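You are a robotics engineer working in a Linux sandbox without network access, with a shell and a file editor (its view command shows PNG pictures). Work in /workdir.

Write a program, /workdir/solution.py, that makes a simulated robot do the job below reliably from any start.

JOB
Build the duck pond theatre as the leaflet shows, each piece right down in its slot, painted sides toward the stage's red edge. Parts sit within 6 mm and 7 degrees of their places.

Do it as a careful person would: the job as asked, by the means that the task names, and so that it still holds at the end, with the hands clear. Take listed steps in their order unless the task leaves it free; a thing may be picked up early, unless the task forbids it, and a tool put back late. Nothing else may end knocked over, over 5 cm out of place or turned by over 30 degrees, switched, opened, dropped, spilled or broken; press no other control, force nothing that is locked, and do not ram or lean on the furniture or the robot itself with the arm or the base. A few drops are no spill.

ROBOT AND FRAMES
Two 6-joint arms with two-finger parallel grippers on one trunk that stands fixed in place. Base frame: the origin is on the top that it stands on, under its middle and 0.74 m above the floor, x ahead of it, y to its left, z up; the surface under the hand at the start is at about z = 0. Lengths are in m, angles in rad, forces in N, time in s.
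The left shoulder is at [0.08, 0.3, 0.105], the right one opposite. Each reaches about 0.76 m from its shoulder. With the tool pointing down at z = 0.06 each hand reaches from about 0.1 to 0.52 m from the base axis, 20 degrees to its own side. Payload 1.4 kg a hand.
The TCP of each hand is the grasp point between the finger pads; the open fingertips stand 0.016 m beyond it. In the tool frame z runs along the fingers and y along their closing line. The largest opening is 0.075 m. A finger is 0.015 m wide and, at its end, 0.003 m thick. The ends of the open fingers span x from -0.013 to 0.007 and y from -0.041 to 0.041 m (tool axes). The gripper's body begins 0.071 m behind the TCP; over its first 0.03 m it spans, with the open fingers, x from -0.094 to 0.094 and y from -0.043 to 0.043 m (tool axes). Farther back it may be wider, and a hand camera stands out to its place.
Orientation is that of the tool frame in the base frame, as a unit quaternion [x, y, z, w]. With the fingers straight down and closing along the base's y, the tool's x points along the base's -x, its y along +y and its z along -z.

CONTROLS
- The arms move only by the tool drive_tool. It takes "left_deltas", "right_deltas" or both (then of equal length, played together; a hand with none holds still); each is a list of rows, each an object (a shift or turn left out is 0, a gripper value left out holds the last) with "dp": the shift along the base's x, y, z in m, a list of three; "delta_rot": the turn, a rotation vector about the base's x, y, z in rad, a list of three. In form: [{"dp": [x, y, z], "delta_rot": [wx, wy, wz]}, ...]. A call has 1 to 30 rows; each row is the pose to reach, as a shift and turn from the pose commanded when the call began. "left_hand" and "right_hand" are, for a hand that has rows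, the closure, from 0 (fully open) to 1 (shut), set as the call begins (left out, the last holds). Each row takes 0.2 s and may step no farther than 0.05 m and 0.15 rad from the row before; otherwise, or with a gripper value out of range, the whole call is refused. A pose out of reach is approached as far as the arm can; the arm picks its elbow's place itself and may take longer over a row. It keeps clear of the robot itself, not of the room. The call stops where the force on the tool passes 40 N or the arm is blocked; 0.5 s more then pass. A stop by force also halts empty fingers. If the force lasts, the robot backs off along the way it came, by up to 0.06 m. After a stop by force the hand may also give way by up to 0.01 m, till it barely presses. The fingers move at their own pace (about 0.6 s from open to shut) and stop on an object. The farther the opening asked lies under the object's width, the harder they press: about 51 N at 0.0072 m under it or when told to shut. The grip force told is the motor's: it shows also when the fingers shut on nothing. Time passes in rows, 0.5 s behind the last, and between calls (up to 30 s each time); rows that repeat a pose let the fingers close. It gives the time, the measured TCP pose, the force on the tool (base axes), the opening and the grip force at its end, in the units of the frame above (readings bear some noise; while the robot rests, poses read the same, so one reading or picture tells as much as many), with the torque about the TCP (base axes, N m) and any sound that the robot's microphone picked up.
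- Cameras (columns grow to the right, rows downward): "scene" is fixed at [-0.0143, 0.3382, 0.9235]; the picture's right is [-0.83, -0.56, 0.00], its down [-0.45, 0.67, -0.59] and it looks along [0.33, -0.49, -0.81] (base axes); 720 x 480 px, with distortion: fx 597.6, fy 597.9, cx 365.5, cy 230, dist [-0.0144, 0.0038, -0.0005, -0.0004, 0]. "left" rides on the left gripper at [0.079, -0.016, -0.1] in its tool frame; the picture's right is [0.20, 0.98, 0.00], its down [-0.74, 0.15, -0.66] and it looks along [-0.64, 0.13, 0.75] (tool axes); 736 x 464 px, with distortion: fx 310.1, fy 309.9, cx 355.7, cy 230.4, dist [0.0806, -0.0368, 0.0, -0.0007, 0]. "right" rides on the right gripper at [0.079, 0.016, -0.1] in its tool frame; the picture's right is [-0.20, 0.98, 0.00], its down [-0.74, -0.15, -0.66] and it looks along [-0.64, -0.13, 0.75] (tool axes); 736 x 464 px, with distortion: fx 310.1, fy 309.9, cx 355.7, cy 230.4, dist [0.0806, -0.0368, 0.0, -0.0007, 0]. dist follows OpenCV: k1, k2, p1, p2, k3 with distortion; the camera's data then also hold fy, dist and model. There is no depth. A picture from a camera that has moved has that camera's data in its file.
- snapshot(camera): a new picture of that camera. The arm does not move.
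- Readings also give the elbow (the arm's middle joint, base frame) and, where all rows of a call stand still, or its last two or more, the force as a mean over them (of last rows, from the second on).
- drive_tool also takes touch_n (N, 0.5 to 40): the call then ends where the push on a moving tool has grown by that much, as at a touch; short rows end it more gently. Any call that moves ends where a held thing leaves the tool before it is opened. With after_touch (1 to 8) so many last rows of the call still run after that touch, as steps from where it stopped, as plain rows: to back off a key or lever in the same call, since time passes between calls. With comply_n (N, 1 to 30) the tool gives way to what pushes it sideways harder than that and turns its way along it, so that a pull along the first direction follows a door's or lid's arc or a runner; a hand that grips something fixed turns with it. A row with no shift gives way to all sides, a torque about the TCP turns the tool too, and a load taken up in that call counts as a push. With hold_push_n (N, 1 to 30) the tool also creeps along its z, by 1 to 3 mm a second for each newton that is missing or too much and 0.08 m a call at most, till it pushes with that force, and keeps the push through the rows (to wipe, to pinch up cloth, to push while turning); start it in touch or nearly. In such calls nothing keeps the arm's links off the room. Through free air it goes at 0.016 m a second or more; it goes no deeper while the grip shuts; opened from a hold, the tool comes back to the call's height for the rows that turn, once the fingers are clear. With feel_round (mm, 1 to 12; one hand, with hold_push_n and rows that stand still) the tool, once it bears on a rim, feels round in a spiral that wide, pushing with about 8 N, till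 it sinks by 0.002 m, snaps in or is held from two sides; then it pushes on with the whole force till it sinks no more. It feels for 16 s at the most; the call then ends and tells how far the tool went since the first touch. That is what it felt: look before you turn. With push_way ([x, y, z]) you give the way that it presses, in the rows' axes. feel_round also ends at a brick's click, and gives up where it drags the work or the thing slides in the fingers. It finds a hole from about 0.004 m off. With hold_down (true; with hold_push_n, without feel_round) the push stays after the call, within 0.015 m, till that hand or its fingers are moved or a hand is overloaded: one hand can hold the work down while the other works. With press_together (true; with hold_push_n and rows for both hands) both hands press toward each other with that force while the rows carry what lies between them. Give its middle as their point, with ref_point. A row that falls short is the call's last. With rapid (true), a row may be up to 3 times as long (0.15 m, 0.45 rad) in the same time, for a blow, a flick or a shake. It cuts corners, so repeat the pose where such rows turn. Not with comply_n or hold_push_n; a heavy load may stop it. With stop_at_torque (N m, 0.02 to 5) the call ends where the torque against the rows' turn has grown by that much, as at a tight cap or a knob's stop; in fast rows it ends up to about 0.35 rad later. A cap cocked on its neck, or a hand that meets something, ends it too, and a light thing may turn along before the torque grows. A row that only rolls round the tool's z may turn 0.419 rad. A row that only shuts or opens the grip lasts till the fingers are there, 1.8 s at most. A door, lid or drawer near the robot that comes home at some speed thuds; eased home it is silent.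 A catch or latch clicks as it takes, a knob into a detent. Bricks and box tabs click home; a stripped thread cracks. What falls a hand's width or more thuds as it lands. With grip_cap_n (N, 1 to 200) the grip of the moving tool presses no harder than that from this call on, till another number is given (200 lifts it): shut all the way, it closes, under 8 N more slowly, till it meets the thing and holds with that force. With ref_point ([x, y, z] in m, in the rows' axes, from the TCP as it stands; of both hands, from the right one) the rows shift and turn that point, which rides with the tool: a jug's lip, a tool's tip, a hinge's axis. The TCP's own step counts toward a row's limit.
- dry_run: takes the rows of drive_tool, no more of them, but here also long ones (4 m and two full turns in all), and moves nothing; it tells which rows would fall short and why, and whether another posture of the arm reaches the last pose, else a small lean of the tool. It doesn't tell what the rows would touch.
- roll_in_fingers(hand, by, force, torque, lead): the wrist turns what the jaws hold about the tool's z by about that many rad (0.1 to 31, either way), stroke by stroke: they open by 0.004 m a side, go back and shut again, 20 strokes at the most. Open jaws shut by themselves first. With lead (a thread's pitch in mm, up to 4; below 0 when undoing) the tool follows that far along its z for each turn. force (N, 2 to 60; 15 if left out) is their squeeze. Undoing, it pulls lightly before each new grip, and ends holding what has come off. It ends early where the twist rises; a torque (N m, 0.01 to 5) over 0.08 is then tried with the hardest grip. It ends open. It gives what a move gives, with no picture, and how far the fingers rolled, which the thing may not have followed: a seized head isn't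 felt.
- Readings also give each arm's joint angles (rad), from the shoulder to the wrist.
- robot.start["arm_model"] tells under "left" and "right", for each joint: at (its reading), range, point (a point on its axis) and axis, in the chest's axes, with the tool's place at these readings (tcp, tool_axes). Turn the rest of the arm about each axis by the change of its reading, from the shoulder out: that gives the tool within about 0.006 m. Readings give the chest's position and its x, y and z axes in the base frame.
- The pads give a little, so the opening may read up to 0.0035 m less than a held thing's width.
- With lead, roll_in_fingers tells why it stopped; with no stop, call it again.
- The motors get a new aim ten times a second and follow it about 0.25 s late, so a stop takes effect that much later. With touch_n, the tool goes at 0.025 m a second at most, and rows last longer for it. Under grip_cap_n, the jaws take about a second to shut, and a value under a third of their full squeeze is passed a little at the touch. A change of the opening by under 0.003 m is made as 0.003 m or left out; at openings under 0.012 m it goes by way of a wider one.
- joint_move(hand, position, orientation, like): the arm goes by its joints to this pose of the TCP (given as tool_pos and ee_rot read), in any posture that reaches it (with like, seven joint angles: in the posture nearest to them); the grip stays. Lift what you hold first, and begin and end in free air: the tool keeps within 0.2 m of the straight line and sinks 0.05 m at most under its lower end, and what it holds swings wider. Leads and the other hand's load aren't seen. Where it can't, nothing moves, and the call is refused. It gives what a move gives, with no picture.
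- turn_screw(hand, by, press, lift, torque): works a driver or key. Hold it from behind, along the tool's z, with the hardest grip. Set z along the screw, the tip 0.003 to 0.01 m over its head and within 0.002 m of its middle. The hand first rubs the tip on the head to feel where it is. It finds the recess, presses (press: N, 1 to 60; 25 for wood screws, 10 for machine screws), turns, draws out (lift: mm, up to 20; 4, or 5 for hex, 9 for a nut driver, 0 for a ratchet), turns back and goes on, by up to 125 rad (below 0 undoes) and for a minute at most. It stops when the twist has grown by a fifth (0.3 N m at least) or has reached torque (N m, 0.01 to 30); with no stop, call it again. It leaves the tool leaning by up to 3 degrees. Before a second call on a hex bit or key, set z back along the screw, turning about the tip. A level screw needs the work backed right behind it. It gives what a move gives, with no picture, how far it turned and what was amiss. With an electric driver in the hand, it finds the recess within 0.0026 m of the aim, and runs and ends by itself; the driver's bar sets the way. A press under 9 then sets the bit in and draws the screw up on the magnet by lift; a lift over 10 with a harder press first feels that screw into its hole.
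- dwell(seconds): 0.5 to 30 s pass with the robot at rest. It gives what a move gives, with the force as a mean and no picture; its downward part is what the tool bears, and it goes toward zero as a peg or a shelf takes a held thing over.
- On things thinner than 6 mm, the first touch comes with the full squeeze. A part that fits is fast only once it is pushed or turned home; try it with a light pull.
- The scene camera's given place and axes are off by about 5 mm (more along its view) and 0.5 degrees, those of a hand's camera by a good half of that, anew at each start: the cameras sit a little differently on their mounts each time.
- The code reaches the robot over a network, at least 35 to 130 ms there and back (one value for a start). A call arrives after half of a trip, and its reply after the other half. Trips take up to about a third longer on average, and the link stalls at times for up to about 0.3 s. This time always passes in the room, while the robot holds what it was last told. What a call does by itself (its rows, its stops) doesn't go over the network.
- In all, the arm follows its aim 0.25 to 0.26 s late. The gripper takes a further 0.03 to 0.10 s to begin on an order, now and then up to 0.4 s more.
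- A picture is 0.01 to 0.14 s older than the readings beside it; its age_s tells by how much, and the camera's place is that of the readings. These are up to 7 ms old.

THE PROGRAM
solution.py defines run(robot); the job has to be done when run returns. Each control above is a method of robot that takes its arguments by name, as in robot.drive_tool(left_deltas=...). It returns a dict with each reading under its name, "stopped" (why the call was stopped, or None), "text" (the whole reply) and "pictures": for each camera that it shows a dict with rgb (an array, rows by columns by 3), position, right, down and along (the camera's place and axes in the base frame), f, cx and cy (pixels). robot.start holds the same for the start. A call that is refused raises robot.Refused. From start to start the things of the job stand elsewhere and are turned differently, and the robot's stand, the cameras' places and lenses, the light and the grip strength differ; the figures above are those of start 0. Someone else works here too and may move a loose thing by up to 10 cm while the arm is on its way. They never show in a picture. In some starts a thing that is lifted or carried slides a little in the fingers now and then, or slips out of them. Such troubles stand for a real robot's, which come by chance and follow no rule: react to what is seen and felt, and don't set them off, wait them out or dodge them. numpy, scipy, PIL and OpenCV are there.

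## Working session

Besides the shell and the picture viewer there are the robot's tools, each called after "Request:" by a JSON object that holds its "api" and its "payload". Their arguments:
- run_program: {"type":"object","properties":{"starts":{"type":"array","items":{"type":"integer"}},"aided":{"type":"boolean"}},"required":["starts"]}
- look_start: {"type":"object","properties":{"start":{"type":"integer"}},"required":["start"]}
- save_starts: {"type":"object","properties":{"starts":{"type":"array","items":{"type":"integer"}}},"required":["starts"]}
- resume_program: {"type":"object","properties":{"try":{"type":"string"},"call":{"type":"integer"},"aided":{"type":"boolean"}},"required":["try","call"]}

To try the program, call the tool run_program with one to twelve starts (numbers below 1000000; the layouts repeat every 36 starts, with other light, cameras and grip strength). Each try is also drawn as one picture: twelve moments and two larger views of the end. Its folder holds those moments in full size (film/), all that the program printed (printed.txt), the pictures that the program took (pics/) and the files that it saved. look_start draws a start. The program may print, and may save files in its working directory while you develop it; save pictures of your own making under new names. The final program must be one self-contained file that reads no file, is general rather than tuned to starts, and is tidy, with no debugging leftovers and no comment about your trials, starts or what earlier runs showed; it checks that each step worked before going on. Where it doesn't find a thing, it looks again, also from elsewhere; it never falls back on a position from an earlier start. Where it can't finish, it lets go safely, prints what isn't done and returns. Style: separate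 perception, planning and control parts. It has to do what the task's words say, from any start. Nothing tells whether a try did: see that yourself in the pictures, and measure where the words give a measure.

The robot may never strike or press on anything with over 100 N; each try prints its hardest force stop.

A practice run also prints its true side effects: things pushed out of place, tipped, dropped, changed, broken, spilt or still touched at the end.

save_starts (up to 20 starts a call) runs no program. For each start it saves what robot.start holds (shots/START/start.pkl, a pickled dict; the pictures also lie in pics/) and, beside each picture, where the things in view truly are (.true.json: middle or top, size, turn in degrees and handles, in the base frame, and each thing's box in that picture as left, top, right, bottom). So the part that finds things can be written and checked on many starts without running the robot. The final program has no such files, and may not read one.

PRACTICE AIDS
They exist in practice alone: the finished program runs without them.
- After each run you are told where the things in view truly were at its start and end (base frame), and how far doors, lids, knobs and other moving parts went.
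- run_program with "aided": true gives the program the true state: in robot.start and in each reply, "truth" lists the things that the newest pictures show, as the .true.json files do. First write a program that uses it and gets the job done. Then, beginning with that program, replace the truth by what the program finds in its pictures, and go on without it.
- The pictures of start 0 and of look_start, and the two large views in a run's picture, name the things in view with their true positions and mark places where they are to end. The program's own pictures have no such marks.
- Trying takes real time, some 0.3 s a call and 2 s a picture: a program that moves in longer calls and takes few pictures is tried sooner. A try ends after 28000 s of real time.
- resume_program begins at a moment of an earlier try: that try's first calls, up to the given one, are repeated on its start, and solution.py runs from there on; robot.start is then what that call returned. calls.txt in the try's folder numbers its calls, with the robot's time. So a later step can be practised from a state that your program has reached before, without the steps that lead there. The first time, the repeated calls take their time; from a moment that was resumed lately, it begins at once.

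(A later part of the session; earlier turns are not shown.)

```bash
cd /workdir; cat dev/t96.py; cat dev/rig.py; cat dev/sol_full.py; cat dev/pv.py
```

```text
import sys; sys.path.insert(0,'/workdir/dev')
import lib
from lib import *
lib.SAY=lambda *a:None
F='/workdir/runs/033_start972010/pics/'
def pic(n):
    f=glob.glob(F+'%03d_*.json'%n)[0]; d=json.load(open(f)); d['rgb']=cv2.imread(f[:-4]+'png')[...,::-1]; return f.split('_')[-1][:-5],d
def joints(h,d): return CHAINS[h].solve(View(d).told@inverse(CHAINS[h].mount))
class R:
    def snapshot(s,camera): return {'pictures':{camera:s.p[camera]}}
r=R(); w=World(); b=w.belief; e=Eyes(r,w)
def js(n): return json.load(open(F+n+'.json'))|{'rgb':cv2.imread(F+n+'.png')[...,::-1]}
r.p={c:js('000_'+c) for c in ('scene','left','right')}
for h in HANDS: b.read(h,joints(h,r.p[h]),0.075)
e.find_board('scene')
for h in HANDS: e.calibrate_mount(h)
nums=sorted(int(os.path.basename(f).split('_')[0]) for f in glob.glob(F+'*.json'))
b0=None; w.pieces['arch'].lost=True; hill=w.pieces['hill']; ims=[]
for n in [k for k in nums if 8<k<168]:
    c,d=pic(n); r.p[c]=d
    if c!='scene': b.read(other(c),Builder.PARKED,0.014); b.read(c,joints(c,d),0.014 if n<167 else 0.003)
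    if n==157: pickle.dump(b.__dict__,open('/workdir/dev/b157.pkl','wb'))
    if n>150: b.loosen('board',spread(0.003,0.003,0,0,0,0.006))
    if n>100: w.pieces['sky'].lost or b.reset('sky',World.IN_SLOT,w.pieces['sky'].part.seat,'stage')
    if n==167: b.reset('hill',spread(0.004,0.01,0.01,0.1,0.1,0.05),shifted(hill.pose,0.021*UP))
    v=e.view(c); s=e.examine(v,*[hill]*(n>155))
    if n<150: b0=b['board']
    if n>155:
        print(n,s.values(),np.round(difference(b['board'],b0)[[0,1,5]]*1000),'hill',difference(hill.pose,hill.part.rack)*1000)
        t=inverse(hill.pose)@b.tool(c); print(t)
        balls=carry(t,CHAINS[c].hand_balls(b.gaps[c])); d=hill.shape.distance(balls)-CHAINS[c].hand[:,3]; k=np.argsort(d)[:4]; print(d[k]*1000,CHAINS[c].hand[k]*1000)
        print('board',nearest([w.board,w.stage],w.arm_balls(c)[None,:-5],CHAINS[c].radii[:-5]), 'q',b.joints(c))
        ims.append(draw(v,FITS[-1].sets,1))
save('a',grid(ims,2))
"""dev harness: logs calls, draws fits"""
import lib
from lib import *
import traceback
class Spy:
    def __init__(s,robot): s.r=robot; s.Refused=robot.Refused; s.start=robot.start; s.n=0; s.log=[]; s.last=robot.start; s.b=None; s.t=0; s.pics={}
    def __getattr__(s,name):
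        def call(**kw):
            t=time.time(); r=getattr(s.r,name)(**kw); s.n+=1; s.t+=time.time()-t
            if name!='snapshot':
                s.last=r
                if r.get('stopped') or 'out of reach' in r['text']: both('!!',s.n,name,r.get('stopped'),[l for l in r['text'].split('\n') if ':' not in l[:24]])
            else:
                s.pics[kw['camera']]=(s.n,r['pictures'][kw['camera']]); os.makedirs('fits',exist_ok=True); cv2.imwrite('fits/%04d.png'%s.n,r['pictures'][kw['camera']]['rgb'][...,::-1],[16,1])
            s.log.append((name,kw,{k:v for k,v in r.items() if k not in('pictures','text')})); return r
        return call
S=dict(spy=None,views=[],quiet=False)
def log(*a,flush=True):
    with open('full.txt','a') as f: print(*a,file=f)
def both(*a,**k):
    log(*a); print(*a,**k)
lib.print=both
def SAY(tag,*a):
    log('  [%d] %s'%(S['spy'].n,tag),*[np.array2string(x*1000,precision=1) if isinstance(x,np.ndarray) and x.shape==(6,) and i==0 else np.array2string(x,precision=1) if isinstance(x,np.ndarray) else x for i,x in enumerate(a)],flush=True)
def REPORT(fit,attempt):
    spy=S['spy']; v=fit.views[0]; b=spy.b; n=spy.pics[v.camera][0]
    sup=[fit.support(t) for t in fit.targets]; d=(fit.root@fit.state).reshape(-1,6)*1000
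    txt='%d %s %s'%(n,v.camera,' '.join('%s:%d/%.2f'%(getattr(t,'name','b')[:5],*x) for t,x in zip(fit.targets,sup)))
    if getattr(fit,'jolts',None): txt+=' J:'+','.join(t.name[:5] for t in fit.jolts)
    log('    look',txt,' '.join(np.array2string(x,precision=1).replace('  ',' ') for x in d))
    os.makedirs('fits',exist_ok=True)
    if not os.path.exists('fits/%04d.jpg'%n): cv2.imwrite('fits/%04d.jpg'%n,draw(v,fit.sets,2,flip=v.camera!='scene',text=txt,hid=True)[...,::-1],[1,75])
    be=b.belief; pic=spy.pics[v.camera][1]
    S['views'].append(dict(n=n,merit=getattr(fit,'merit',0),camera=v.camera,pose=v.pose.copy(),sup=sup,readings=dict(be.readings),gaps=dict(be.gaps),ways={k:x.copy() for k,x in be.ways.items()},
        commands={h:a.command for h,a in b.arms.items()},pieces={k:p.pose.copy() for k,p in b.world.pieces.items()},stage=b.world.stage.pose.copy(),carriers=dict(be.carriers),targets=[getattr(t,'name',None) for t in fit.targets],
        tools={h:be.tool(h) for h in HANDS} if 'board' in be.blocks else None,pic={k:x for k,x in pic.items() if k!='rgb'}))
lib.SAY=SAY; lib.REPORT=REPORT
def rigged(job):
    def run(robot):
        spy=S['spy']=Spy(robot); t=time.time()
        try:
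            spy.b=b=Builder(spy); job(b,spy)
        except Exception: traceback.print_exc(file=sys.stdout)
        finally:
            print('calls',spy.n,'real %.0f'%(time.time()-t),'in calls %.0f'%spy.t,'cpu %.0f'%time.process_time(),'MB',__import__('resource').getrusage(0).ru_maxrss//1024)
            pickle.dump(dict(log=spy.log,views=S['views']),open('log.pkl','wb'))
    return run
def folder(run,st='*'): return sorted(glob.glob('/workdir/runs/%03d_start%s'%(run,st)))[0]
class Pic(dict):
    def __missing__(s,k):
        if k!='rgb': raise KeyError(k)
        return cv2.imread(s.path)[...,::-1]
def load(run,st='*'):
    f=folder(run,st); d=pickle.load(open(f+'/log.pkl','rb'))
    for v in d['views']:
        if 'rgb' in v['pic']: v['pic']['rgb']=cv2.imdecode(v['pic']['rgb'],1)
        else: v['pic']=Pic(v['pic']); v['pic'].path=f+'/fits/%04d.png'%v['n']
    return d
def checkpoint(b,tag):
    os.makedirs('state',exist_ok=True)
    pickle.dump(dict(belief=b.belief.__dict__,lost={p.name:p.lost for p in b.world.things},arms={h:(a.command,a.extra,a.adrift,a.way_back) for h,a in b.arms.items()}),open('state/%04d.pkl'%S['spy'].n,'wb'))
    log('== [%d] %s t=%.0f cpu=%.0f'%(S['spy'].n,tag,S['spy'].last['time_s'],time.process_time()),flush=True)
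    pickle.dump(dict(log=S['spy'].log,views=S['views']),open('log.pkl','wb'))
def restore(b,run,st,n):
    d=pickle.load(open(folder(run,st)+'/state/%04d.pkl'%n,'rb')); b.belief.__dict__.update(d['belief'])
    for p in b.world.things: p.lost=d['lost'][p.name]
    for h,a in b.arms.items(): a.command,a.extra,a.adrift,a.way_back=d['arms'][h]
    b.world.update()
def STEP(b,p):
    S['width']=thickness(p); checkpoint(b,p.name)
    if S['spy'].n>S.get('limit',900): raise SystemError('call limit')
lib.STEP=STEP
import sys; sys.path.insert(0,'/workdir/dev')
from rig import *
def job(b,spy):
    if b.attempt(b.prepare,tries=3): b.build()
    checkpoint(b,'end'); b.attempt(b.finish,tries=3); print('UNFINISHED',[p.name for p in b.world.unfinished()])
run=rigged(job)
import cv2,glob,numpy as np,sys
def grid(ims,c):
    while len(ims)%c: ims.append(ims[0]*0)
    return np.vstack([np.hstack(ims[i:i+c]) for i in range(0,len(ims),c)])
def rd(f):
    im=cv2.resize(cv2.imread(f),(736,464))
    if 'scene' not in f: im=np.ascontiguousarray(im[::-1,::-1])
    cv2.putText(im,f.split('/')[1][-6:]+' '+f.split('/')[-1],(5,20),0,0.6,(255,0,255),2); return im
out=sys.argv[1]; ims=[]
for a in sys.argv[3:]:
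    d,ns=a.split(':'); fs=sorted(glob.glob(f'runs/{d.replace(".","_start")}/pics/*.png'),key=lambda f:int(f.split('/')[-1].split('_')[0]))
    for n in map(int,ns.split(',')): ims.append(rd(fs[n] if n<0 else [f for f in fs if int(f.split('/')[-1].split('_')[0])>=n][0]))
cv2.imwrite(f'pics/{out}.png',grid(ims,int(sys.argv[2])))
```

```bash
cd /workdir; cat src/p7_plan.py
```

```text
# ======================================================================================
# Planning
# ======================================================================================


def other(hand):
    return HANDS[hand == "left"]


def nearest(bodies, centres, radii, horizon=0.04):
    """For each set of balls the least distance to the bodies, up to the horizon."""
    points, radii = centres.reshape(-1, 3).T.copy(), np.broadcast_to(radii, centres.shape[:-1]).ravel()
    least = np.full(len(radii), horizon)

    def near(local, low, high, chosen):
        return np.maximum(low[:, None] - local, local - high[:, None]).max(0) - radii[chosen] < least[chosen]

    for body in bodies:
        local = body.pose[:3, :3].T @ (points - body.pose[:3, 3:])
        some = np.flatnonzero(near(local, body.shape.low, body.shape.high, np.s_[:]))
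        for solid, box in zip(body.shape.solids, body.shape.boxes) if len(some) else ():
            few = some[near(local.take(some, 1), *box, some)]
            if len(few):
                least[few] = np.minimum(least[few], solid.distance(local.take(few, 1).T) - radii[few])
    return least.reshape(centres.shape[:-1]).min(-1)


def between(first, first_radii, second, second_radii):
    """The least distance between two sets of balls, or between those of each pair in two stacks of sets."""
    if first.ndim == 3:
        pairs = zip(first, np.broadcast_to(second, (len(first), *second.shape[-2:])))
        return np.array([between(a, first_radii, b, second_radii) for a, b in pairs])
    return ((cdist(first, second) - second_radii).min(1) - first_radii).min()


class Space:
    """The room that one arm has, with a certain gap between its fingers and perhaps a piece between them."""
    LEAST_MARGIN = 0.045

    def __init__(self, world, hand, gap, held=None, grip=None, without=(), extra=(), alone=False):
        self.world, self.hand, self.gap = world, hand, gap
        self.chain, self.stand = CHAINS[hand], world.belief.stand(hand)
        self.bodies = [*extra] + [body for body in world.obstacles() if body is not held and body not in without]
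        self.load = None if held is None else carry(grip, held.shape.points[held.shape.rank < 0.12])
        self.errors = world.belief.joint_errors(hand, world.belief.readings[hand], np.zeros(6))
        self.rivals = []
        if not alone:
            self.beside(world.belief.joints(other(hand)))

    def beside(self, q, gap=None):
        """Keeps clear of the other arm at these joint angles, in truth and as the robot reckons it."""
        rival = other(self.hand)
        self.rivals.append((self.world.arm_balls(rival, q, gap), self.world.read_balls(rival, q, gap)))
        return self

    def near_seat(self, piece, play=SLOT_PLAY):
        self.bodies = [self.world.giving_way(body, piece, play) for body in self.bodies]
        return self

    def balls(self, q):
        return carry(self.stand, self.chain.balls(q, self.gap))

    def solve(self, tool):
        return self.chain.solve(inverse(self.stand) @ tool)

    def tool(self, q):
        return self.stand @ self.chain.tool(q)

    def margin(self, q):
        return np.minimum(self.chain.margin(q), self.chain.margin(q - self.errors))

    def clearance(self, q):
        """For a stack of joint angles; where a joint is too near its limit there is none."""
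        reached = self.margin(q) > self.LEAST_MARGIN
        result, q = np.full(len(q), -1.0), q[reached]
        if len(q):
            centres, radii = self.balls(q), self.chain.radii
            if self.load is not None:
                centres = np.concatenate([carry(self.tool(q), self.load), centres], 1)
                radii = np.r_[np.full(len(self.load), MM), radii]
            least = nearest(self.bodies, centres[:, :-5], radii[:-5])
            least = np.minimum(least, 2 * (between(centres[:, :-15], radii[:-15], centres[:, -9:], radii[-9:]) - 0.012))
            for true, read in self.rivals:
                apart = between(centres, radii, true, self.chain.berth)
                near = apart < 0.08
                own = self.world.read_balls(self.hand, q[near], self.gap)
                reckoned = between(own, self.chain.radii, read, self.chain.berth)
                least[near] = np.min([least[near], apart[near], reckoned - 0.003], 0)
            result[reached] = least
        return result

    def line(self, tool, shift, step=0.004):
        """Joint angles along a straight shift of the tool."""
        count = int(np.ceil(np.linalg.norm(shift) / step))
        return self.solve(shifted(tool, np.linspace(0, 1, count + 1)[:, None] * shift))

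    def depth(self, tool):
        """How far the tool can sink before it touches, up to 0.015 m."""
        return MM * np.cumprod(self.clearance(self.line(tool, -0.015 * UP, MM)) > 0).sum()

    def way_out(self, tool):
        """The best straight shift in the plane of the pads that takes the fingers clear, and the clearance on it.
        Close over the board it never dips, for the fingertips would catch on a rack."""
        best = (-np.inf, None, -1)
        for angle in np.radians([0, 20, -20, 40, -40, 65, -65, 78, -78, 90, -90]):
            way = tool[:3, :3] @ (np.sin(angle), 0, -np.cos(angle))
            if way[2] < -0.05 and tool[2, 3] < 0.08:
                continue
            clearances = self.clearance(self.line(tool, 0.1 * way, 0.005))
            for end in range(3, len(clearances)):
                least = clearances[:end + 1].min()
                if clearances[end] > 0.0105 and least > -0.002:
                    score = min(least, 0.004) * 1000 - 0.4 * abs(angle) - 0.08 * end + 70 * min(clearances[end], 0.018)
                    best = max(best, (score, 0.005 * end * way, least), key=lambda option: option[0])
        return best[1:]


class Router:
    """Finds paths in joint space that keep more room the farther they are from their ends."""
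    ROOM = 0.018
    WEIGHTS = np.array([0.45, 0.45, 0.35, 0.26, 0.2, 0.12])

    def __init__(self, space, start, goal, rng):
        self.space, self.rng, self.ends = space, rng, np.array([start, goal])
        space.LEAST_MARGIN = min(space.LEAST_MARGIN, space.margin(self.ends).min() - 0.005)
        self.at_ends = np.maximum(space.clearance(self.ends), (-0.03, -0.004))

    def length(self, step):
        return np.linalg.norm(step * self.WEIGHTS, axis=-1)

    def free(self, a, b):
        q = np.linspace(a, b, int(self.length(b - a) / 0.006) + 2)
        needed = np.minimum(self.room, (self.at_ends - 0.0015 + 0.12 * self.length(q[:, None] - self.ends)).min(1))
        return all((self.space.clearance(q[part]) >= needed[part]).all() for part in (np.s_[3::6], np.s_[:]))

    def route(self):
        for self.room in (self.ROOM, self.ROOM / 2):
            path = list(self.ends) if self.free(*self.ends) else self._grown()
            if path:
                return self._shortened(path)
        return None

    def _roomier(self, q):
        """A short step from these joint angles that gains room and height."""
        way, best = np.zeros(6), []
        for length, scatter in ((0.006, 1), (0.012, 0.3), (0.025, 0.2), (0.04, 0.12)):
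            ways = unit(way + scatter * self.rng.normal(size=(60, 6)))
            nodes = q + length * ways / self.WEIGHTS
            gains = (self.space.clearance(nodes) + 0.1 * self.space.tool(nodes)[:, 2, 3]
                     + 0.04 * np.minimum(self.space.margin(nodes), 0.3))
            order = np.argsort(-gains)
            way, best = unit(ways[order[:4]].mean(0)), [nodes[order[0]]] + best
        return next((node for node in best if self.free(q, node)), q)

    def _grown(self):
        """Grows two trees from the ends till they meet: first out of the narrows, then at random."""
        chain = self.space.chain
        low, high = np.maximum(self.ends.min(0) - 0.8, chain.LOW), np.minimum(self.ends.max(0) + 0.8, chain.HIGH)
        trees = [[[end]] for end in self.ends]
        for attempt in range(700):
            grown, opposite = trees[attempt % 2], trees[1 - attempt % 2]
            if attempt < 10 or self.rng.random() < 0.05:
                branch = grown[-1] if attempt < 10 else grown[self.rng.integers(len(grown))]
                node = self._roomier(branch[-1])
            else:
                aim = self.rng.uniform(low, high)
                branch = min(grown, key=lambda path: self.length(path[-1] - aim))
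                step = aim - branch[-1]
                node = branch[-1] + step * min(1, self.rng.uniform(0.04, 0.16) / self.length(step))
            if self.free(branch[-1], node):
                grown.append(branch + [node])
                meeting = min(opposite, key=lambda path: self.length(path[-1] - node))
                if self.free(node, meeting[-1]):
                    path = grown[-1] + meeting[::-1]
                    return path[::-1] if attempt % 2 else path
        return None

    def _shortened(self, path):
        kept, here = [path[0]], 0
        while here < len(path) - 1:
            here = next(k for k in range(len(path) - 1, here, -1) if k == here + 1 or self.free(path[here], path[k]))
            kept.append(path[here])
        return kept


class Grasp:
    """A hand, the tool's pose in the frame of the piece that it takes, and the piece's width there. If it takes
    the piece from the other hand, the offer is that arm's joint angles."""
    OPENING, RELEASE = 0.010, 0.005

    def __init__(self, hand, tool, width, opening=OPENING):
        self.hand, self.tool, self.width, self.open_gap, self.offer = hand, tool, width, width + opening, None
        self.by_faces = abs(tool[0, 1]) > 0.7

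    @property
    def plane(self):
        """A point and the normal of the plane that lies midway between the pinched sides of the piece."""
        if self.by_faces:
            return np.zeros(3), np.eye(3)[0]
        return carry(self.tool, FINGERTIP), unit(self.tool[:3, 1] * (0, 1, 1))

    def aim(self, place, planned):
        """The tool's pose for a piece that is found a little off the planned place. Fingers that go for its edges
        need not turn with it."""
        return pose((place @ self.tool)[:3, 3], ((place if self.by_faces else planned) @ self.tool)[:3, :3])


def thickness(piece):
    return piece.shape.handle.high[2] - piece.shape.handle.low[2]


Pinches = collections.namedtuple("Pinches", "tools marks width")


def face_pinches(piece):
    """Poses of the tool that pinch the piece by its faces, with a mark for how well each holds it."""
    solid = piece.shape.handle
    step = np.clip((solid.high - solid.low)[:2] / 12, 0.003, 0.011)
    middle = (solid.high + solid.low) / 2
    offsets = [np.arange(-int(h / s), int(h / s) + 1) * s for h, s in zip((solid.high - solid.low)[:2] / 2, step)]
    spots = np.array([(middle[2], middle[0] + y, middle[1] + z) for y in offsets[0] for z in offsets[1]])
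    tools, marks = [], []
    for side, tilt in itertools.product((1, -1), np.radians(np.arange(-170, 181, 10))):
        axes = about(0, tilt) @ np.array([[0, side, 0], [side, 0, 0], [0, 0, -1]])
        frames = pose(spots - axes @ PINCH, axes)
        cover = (solid.distance(carry(frames, PAD)) < -0.0008).mean(1)
        roots = carry(frames, [(x, 0, -0.055) for x in np.linspace(-0.09, 0.005, 12)])
        kept = (cover > 0.45) & (piece.shape.distance(roots).min(1) > 0)
        mark = 4 * np.minimum(cover, 0.85) - 14 * np.abs(spots[:, 1]) - 3 * spots[:, 2] - 0.3 * min(tilt ** 2, 2)
        tools.append(frames[kept])
        marks.append(mark[kept])
    return Pinches(np.concatenate(tools), np.concatenate(marks), thickness(piece))


def askew(pinches):
    """The same pinches with the fingers leaning toward either face, which a loose piece follows as they shut."""
    leans = pose(PINCH, about(0, np.array([-0.25, -0.12, 0.12, 0.25]))) @ pose(-PINCH)
    marks = (pinches.marks - [[1], [0], [0], [1]]).ravel()
    return Pinches(np.concatenate([pinches.tools @ lean for lean in leans]), marks, pinches.width)


def edge_pinches(piece, rng, count=130):
    """Sets of poses in which the fingertips pinch a lying piece from above by two opposite edges."""
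    solid, down = piece.shape.solids[0], np.array([-np.sign(piece.pose[2, 0]), 0, 0])
    depth = solid.high[2] - solid.low[2]
    rim = np.insert(solid.outline, 0, solid.low[2] + depth / 2, 1)
    points, ways, _ = sampled(zip(rim, np.roll(rim, -1, 0)), 0.003)
    spans, normals = points - points[:, None], np.cross(ways, (1, 0, 0))
    widths, facing = np.linalg.norm(spans, axis=2), (unit(spans) * normals).sum(2)
    facing = np.minimum(facing, facing.T)
    pairs = np.argwhere((facing > 0.93) & (widths > 0.01) & (widths < 0.06))
    flips, skews, tilts, reaches = np.array(list(itertools.product(
        (0, np.pi), np.linspace(-0.3, 0.3, 7), np.linspace(-0.8, 0.8, 9), np.array([0.2, 0.5, 0.75]) * depth))).T
    for first, second in rng.permutation(pairs)[:count]:
        middle, across, width = (points[first] + points[second]) / 2, unit(spans[first, second]), widths[first, second]
        axes = np.c_[np.cross(across, down), across, down] @ about(2, flips) @ about(0, skews) @ about(1, tilts)
        tips = middle + np.outer(reaches - depth / 2 - 0.005 * np.abs(np.sin(tilts)), down)
        bites = reaches - width / 2 * np.abs(skews)
        marks = (100 * facing[first, second] - 120 * abs(middle[1]) + 600 * np.minimum(bites, 0.008)
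                 - 6 * np.abs(skews) - 3 * np.abs(tilts))
        yield Pinches(pose(tips - axes @ FINGERTIP, axes)[bites > 0.002], marks[bites > 0.002], width)


class Station:
    """Where a hand takes a piece, or leaves it in its seat, with a mark for how well each grasp suits that."""

    def __init__(self, world, piece, hand, pinches, room, play, at_seat):
        rise, (tools, _, width) = piece.part.gate + 0.005, pinches
        places = [world.goal(piece) @ piece.part.way_in(height) if at_seat else shifted(piece.pose, height * UP)
                  for height in (0, rise)]
        self.tools, self.room, self.exits = places[0] @ tools, room, {}
        gap = width + (Grasp.RELEASE if at_seat else Grasp.OPENING)
        self.open = Space(world, hand, gap, without=[piece], alone=True)
        shut = Space(world, hand, width, without=[piece], alone=True)
        if at_seat:
            self.open.near_seat(piece, play)
            shut.near_seat(piece, play)
        low, high = (shut.solve(place @ tools) for place in places)
        margins = np.minimum(shut.margin(low), shut.margin(high))
        self.marks = np.full(len(tools), -np.inf)
        self.open.LEAST_MARGIN = shut.LEAST_MARGIN = 0.03 + 12 * room
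        reached = np.flatnonzero(margins > shut.LEAST_MARGIN)
        for batch in np.array_split(reached, len(reached) // 200 + 1) if len(reached) else ():
            least = self.open.clearance(low[batch])
            batch, least = batch[least > room], least[least > room]
            least = np.minimum(least, shut.clearance(high[batch]))
            marks = 7 * np.minimum(margins[batch], 0.2) + 400 * np.minimum(least, 0.005)
< truncated 48 characters > room, marks, -np.inf)
        self.open.bodies.append(Body(piece.shape, places[0]))

    def has_exit(self, index):
        if index not in self.exits:
            out, least = self.open.way_out(self.tools[index])
            self.exits[index] = out is not None and least > min(self.room - 0.001, 0.001)
        return self.exits[index]


def can_set_in(world, piece):
    """Whether the hand that holds the piece can bring it to its seat as it is held now."""
    if not world.is_pinched(piece):
        return False
    held = Pinches(inverse(world.belief[piece.name])[None], 0, thickness(piece))
    return np.isfinite(Station(world, piece, world.holder(piece), held, -0.0015, SLOT_PLAY, True).marks[0])


def find_offer(world, piece, give, take, rng):
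    """Joint angles at which one hand holds the piece out for the other, or None."""
    grasps, radii, berth = (give, take), CHAINS[give.hand].radii, CHAINS[give.hand].berth
    giver = Space(world, give.hand, give.open_gap, piece, inverse(give.tool), alone=True)
    taker = Space(world, take.hand, take.open_gap, without=[piece], alone=True)
    spots = carry(world.trunk.pose, rng.uniform((0.15, -0.2, 0.18), (0.45, 0.2, 0.45), (6000, 3)))
    frames = pose(spots, Rotation.from_quat(rng.normal(size=(len(spots), 4))).as_matrix())
    for _ in range(4):
        margins = np.min([space.margin(space.solve(frames @ grasp.tool @ pose((0, 0, back))))
                          for space, grasp in zip((giver, taker), grasps) for back in (0, -0.05)], 0)
        order = np.argsort(frames[:, 2, 3] - 2 * np.minimum(margins, 0.25))[:60]
        frames, margins = frames[order[margins[order] > 0]], margins[order[margins[order] > 0]]
        if len(frames) == 0:
            return None
        q = giver.solve(frames @ give.tool), taker.solve(frames @ take.tool)
        read = [world.read_balls(grasp.hand, angles, grasp.open_gap) for grasp, angles in zip(grasps, q)]
        room = np.min([giver.clearance(q[0]) - 0.022, taker.clearance(q[1]) - 0.022, 0.1 * margins,
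                       between(giver.balls(q[0]), radii, taker.balls(q[1]), berth),
                       between(read[0], radii, read[1], berth)], 0)
        best = np.argsort(-room)[:15]
        for k in best[room[best] > 0.008][:2]:
            offered, widest = [Body(piece.shape, frames[k])], max(give.open_gap, take.open_gap)
            sides = [Space(world, grasp.hand, grasp.open_gap, without=[piece], extra=offered, alone=True)
                     .beside(rival[k], widest) for grasp, rival in zip(grasps, q[::-1])]
            if all(side.way_out(frames[k] @ grasp.tool)[1] > 0.002 for side, grasp in zip(sides, grasps)):
                return q[0][k]
        frames = np.repeat(frames[best], 100, 0)
        frames = pose(frames[:, :3, 3] + rng.normal(0, 0.03, (len(frames), 3)),
                      Rotation.from_rotvec(rng.normal(0, 0.2, (len(frames), 3))).as_matrix() @ frames[:, :3, :3])
    return None


def rooms_between(firsts, seconds):
    """For each pair of grasps from the two lists, about how far apart the hands are while both hold the piece."""
    chain = CHAINS[firsts[0].hand]
    few = np.r_[0:len(chain.hand):5, -9:-5]
    a, b = (np.array([carry(grasp.tool, CHAINS[grasp.hand].hand_balls(grasp.open_gap)[few]) for grasp in grasps])
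            for grasps in (firsts, seconds))
    radii = chain.hand[few, 3]
    gaps = (cdist(balls, b.reshape(-1, 3)).reshape(len(few), len(b), -1) - radii[:, None, None] for balls in a)
    return np.array([(gap.min(0) - radii).min(1) for gap in gaps]) - 0.01


class GraspPlanner:
    """Finds the shortest chain of grasps, from hand to hand, that takes a piece to its seat."""

    def __init__(self, world, piece, rng, room, play):
        self.world, self.piece, self.rng, self.holder = world, piece, rng, world.holder(piece)
        self.faces = face_pinches(piece)
        self.station = functools.partial(Station, world, piece, room=room, play=play)
        self.goals = {hand: self.station(hand, self.faces, at_seat=True) for hand in HANDS}

    def direct(self):
        """A grasp that serves from where the piece stands to its seat."""
        starts = {hand: self.station(hand, self.faces, at_seat=False) for hand in HANDS if not self.holder}
        options = []
        for hand, start in starts.items():
            marks = self.faces.marks + np.minimum(start.marks, self.goals[hand].marks)
            options += [(marks[k], hand, k) for k in np.flatnonzero(np.isfinite(marks))]
        for _, hand, k in sorted(options, reverse=True)[:60]:
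            if starts[hand].has_exit(k) and self.goals[hand].has_exit(k):
                return Grasp(hand, self.faces.tools[k], self.faces.width)
        return None

    def indirect(self, *choices):
        """The next grasp of the best chain with one or two changes of hand. A piece that is not held yet
        is taken by one of these sets of pinches."""
        if self.holder:
            held = Grasp(self.holder, inverse(self.world.belief[self.piece.name]), self.world.belief.gaps[self.holder])
            held.mark, held.has_exit = 0, lambda: True
            firsts = {self.holder: [held]}
        else:
            firsts = {hand: [] for hand in HANDS}
            for hand, pinches in itertools.product(HANDS, choices):
                station = self.station(hand, pinches, at_seat=False)
                firsts[hand] += self._some(hand, pinches, station, 400 // len(choices))
        lasts = {hand: self._some(hand, self.faces, self.goals[hand], 80) for hand in HANDS}
        short = [chain for hand in firsts for chain in self._chains(firsts[hand], lasts[other(hand)])]
        long = (chain for hand in firsts
                for chain in self._chains(firsts[hand], self._some(other(hand), self.faces, None, 300), lasts[hand]))
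        for chains in (short, long):
            chains = (grasps for _, grasps in sorted(chains, key=lambda chain: -chain[0])
                      if grasps[0].has_exit() and grasps[-1].has_exit())
            for grasps in itertools.islice(chains, 15):
                offers = (find_offer(self.world, self.piece, *pair, self.rng) for pair in zip(grasps, grasps[1:]))
                grasps[1].offer = next(offers)
                if grasps[1].offer is not None and all(offer is not None for offer in offers):
                    return grasps[1] if self.holder else grasps[0]
        return None

    def _some(self, hand, pinches, station, count):
        """A varied choice among the pinches that suit a station, or among all."""
        marks, grasps = pinches.marks + (station.marks if station else 0), []
        for k in np.argsort(-marks - 1.5 * self.rng.gumbel(size=len(marks)))[:min(count, np.isfinite(marks).sum())]:
            grasps.append(Grasp(hand, pinches.tools[k], pinches.width))
            grasps[-1].mark, grasps[-1].has_exit = marks[k], functools.partial(Station.has_exit, station, k)
        return grasps

    def _chains(self, firsts, seconds, thirds=None):
        """For each second grasp, a first and perhaps a third that go well with it, and the chain's mark."""
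        sides = [firsts] if thirds is None else [firsts, thirds]
        if not seconds or not all(sides):
            return []
        marks, partners = np.array([grasp.mark for grasp in seconds]), []
        for side in sides:
            rooms = rooms_between(seconds, side)
            fits = np.where(rooms > 0.005, 150 * np.minimum(rooms, 0.035), -np.inf) + [grasp.mark for grasp in side]
            fits = fits + 0.4 * self.rng.gumbel(size=fits.shape)
            marks = marks + fits.max(1)
            partners.append([side[k] for k in fits.argmax(1)])
        return [(mark, (first, second, *third))
                for mark, second, first, *third in zip(marks, seconds, *partners) if np.isfinite(mark)]


def choose_grasp(world, piece, rng):
    """The next grasp on the piece's way: roomy rather than tight, by one hand rather than by two, and square
    on its faces rather than askew or by its edges."""
    planners = []
    for room, play in ((0.0025, 0), (0.001, SLOT_PLAY / 3), (0.0005, 0.8 * SLOT_PLAY)):
        planners.append(GraspPlanner(world, piece, rng, room, play))
        if grasp := planners[-1].direct():
            return grasp
    faces = planners[0].faces
    for choices in [[faces]] + world.is_loose(piece) * [[askew(faces)], list(edge_pinches(piece, rng))]:
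        if grasp := planners[0].indirect(*choices) or planners[2].indirect(*choices):
            return grasp
    return None


def bites_well(world, piece, grasp):
    """Whether both fingers get half way down the edges of a lying piece before one stands on something."""
    tool, space = piece.pose @ grasp.tool, Space(world, grasp.hand, grasp.open_gap, without=[piece], alone=True)
    tips = carry(shifted(tool, -space.depth(tool) * UP), FINGERTIP + np.outer((1, -1), (0, grasp.width / 2, 0)))
    return (carry(inverse(piece.pose), tips)[:, 0] * piece.pose[2, 0] < 0).all()


def choose_shove(world, piece, rng):
    """For a piece that lies beside a step: open fingers over its edges, and the least shift along their closing line
    after which they sink well deeper. None if there is no such."""
    options = []
    for (tools, marks, width), hand in itertools.product(list(edge_pinches(piece, rng)), HANDS):
        tools = shifted(tools, 0.004 * piece.pose[2, :3])
        station = Station(world, piece, hand, Pinches(tools, marks, width), 0.0005, 0, False)
        marks = 0.15 * marks + station.marks + 2 * np.abs(tools[:, 0, 2]) + rng.gumbel(size=len(marks)) / 2
        options += [(marks[k], station, k, Grasp(hand, tools[k], width)) for k in np.flatnonzero(np.isfinite(marks))]
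    for _, station, k, grasp in sorted(options, key=lambda option: -option[0])[:400]:
        tool, space = station.tools[k], Space(world, grasp.hand, grasp.open_gap, without=[piece], alone=True)
        for way in np.outer((1, -1), unit(tool[:3, 1] * (1, 1, 0))):
            depths = np.array([space.depth(shifted(tool, step * way)) for step in np.arange(0, 0.025, 0.003)])
            for step in np.flatnonzero(depths[:-3] > depths[0] + 0.005)[:1]:
                if depths[:step + 4].all() and station.has_exit(k):
                    return grasp, 0.003 * step * way
    return None


def choose_drag(world, piece, grasp):
    """A piece that is lifted by its edges far from its middle swings down. This tells the shift that brings its middle
    toward where the fingers have room, or None if there is no need or no way."""
    tool, space = piece.pose @ grasp.tool, Space(world, grasp.hand, grasp.open_gap, without=[piece], alone=True)
    shift = (carry(tool, FINGERTIP) - piece.middle) * (1, 1, 0)
    free = np.minimum.accumulate(space.clearance(space.line(shifted(tool, 0.002 * UP), shift))) > 0
    return free.mean() * shift if free.mean() > 0.3 and np.linalg.norm(shift) > 0.05 else None


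def choose_steadying(world, piece):
    """A grasp whose wide open fingers go round the top of a leaning piece and close where it would stand upright."""
    (tools, _, width), opening = face_pinches(piece), 0.028
    heights = carry(tools, PINCH[None])[:, 0, 2]
    places = world.leaning(piece, 0) @ tools[heights > heights.max() - 0.02]
    options = []
    for hand in HANDS:
        space = Space(world, hand, width + opening, alone=True)
        q = space.solve(places)
        free = Space(world, hand, width + opening, without=[piece], alone=True).clearance(q)
        marks = 7 * np.minimum(space.margin(q), 0.2) + 100 * np.minimum(free, 0.015) - 5 * np.abs(places[:, 1, 3])
        options += [(marks[k], space, places[k]) for k in np.flatnonzero((free > 0.005) & (space.clearance(q) > 0.001))]
    for _, space, tool in sorted(options, key=lambda option: -option[0])[:40]:
        if space.way_out(tool)[1] > 0.001:
            return Grasp(space.hand, inverse(piece.pose) @ tool, width, opening)
    return None


def choose_rest(space, rng):
    """A pose of the tool at which its load and it are as low as can be, 0.02 m over a bare part of the table."""
    tools = space.tool(rng.uniform(space.chain.LOW, space.chain.HIGH, (20000, 6)))
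    points = carry(tools, np.r_[space.load[::8], space.chain.hand_balls(space.gap)[::8]])
    tools = shifted(tools, np.outer(0.025 - points[..., 2].min(1), UP))
    heights = carry(tools, space.load[::8])[..., 2].mean(1)
    order = np.argsort(heights)
    on_table = (np.abs(tools[order, :2, 3]) < (0.25, 0.5)).all(1)
    order = order[(space.margin(space.solve(tools[order])) > 0.15) & on_table][:600]
    free = order[space.clearance(space.solve(tools[order])) > 0.016]
    return tools[free[0]] if len(free) else None


def choose_view(world, space, hand, points, facing, rng, distance=0.15, room=0.02):
    """Joint angles from which the hand's camera sees the points best: from the side they face, and from no
    nearer than the distance."""
    chain, mount, target, here = space.chain, world.belief[hand, "mount"], points.mean(0), world.belief.joints(hand)
    scene, rival = world.bodies(), world.arm_balls(other(hand))

    def framed(local):
        x, y = np.moveaxis(local[..., :2] / np.maximum(local[..., 2:], 1e-3), -1, 0)
        return np.minimum(1.05 - np.abs(x), np.minimum(y + 0.68, 0.6 * np.abs(x) - 0.05 - y))

    def share_seen(camera):
        eye = camera[:3, 3]
        lengths, rays = np.linalg.norm(points - eye, axis=1), unit(points - eye)
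        seen = (trace(eye, rays, scene, 0.3 * MM)[0] > lengths - MM) & (framed(rays @ camera[:3, :3]) > 0)
        along = np.clip((rival - eye) @ rays.T, 0, lengths)
        gaps = np.linalg.norm(eye + along[..., None] * rays - rival[:, None], axis=2)
        return (seen & (gaps > chain.radii[:, None]).all(0)).mean()

    q, best = rng.uniform(chain.LOW, chain.HIGH, (30000, 6)), []
    q[:, 0] = rng.uniform(-1.3, 1.7, len(q))
    for scatter in (0.25, 0.12, 0.06):
        cameras = space.tool(q) @ mount
        offsets = cameras[:, :3, 3] - target
        lengths = np.linalg.norm(offsets, axis=1)
        scores = np.log(np.maximum(offsets @ unit(np.asarray(facing, float)), 1e-3) / lengths)
        scores -= np.abs(np.log(lengths / distance))
        scores += 4 * np.minimum(framed(carry(inverse(cameras), points[::len(points) // 7 + 1])), 0.2).mean(1)
        scores += 3 * np.minimum(np.sin(q[:, 4]), 0.6) - 0.06 * np.linalg.norm(q - here, axis=1)
        order = np.flatnonzero((space.margin(q) > 0.08) & (cameras[:, 2, 3] > 0.05) & (offsets[:, 2] > 0.01))
        order = order[np.argsort(-scores[order])][:300]
        order = order[space.clearance(q[order]) > room][:25]
        best += [(scores[k] + 3 * share_seen(cameras[k]), q[k]) for k in order]
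        best = sorted(best, key=lambda option: -option[0])[:5]
        if not best:
            return None
        q = np.vstack([angles + rng.normal(0, scatter, (500, 6)) for _, angles in best])
    return best[0][1]
```

```bash
cd /workdir; python3 dev/pv.py a 3 035.990028:123,124,125,128,129,133,134,139,141,146,151,156
```

```text
(no output)
```

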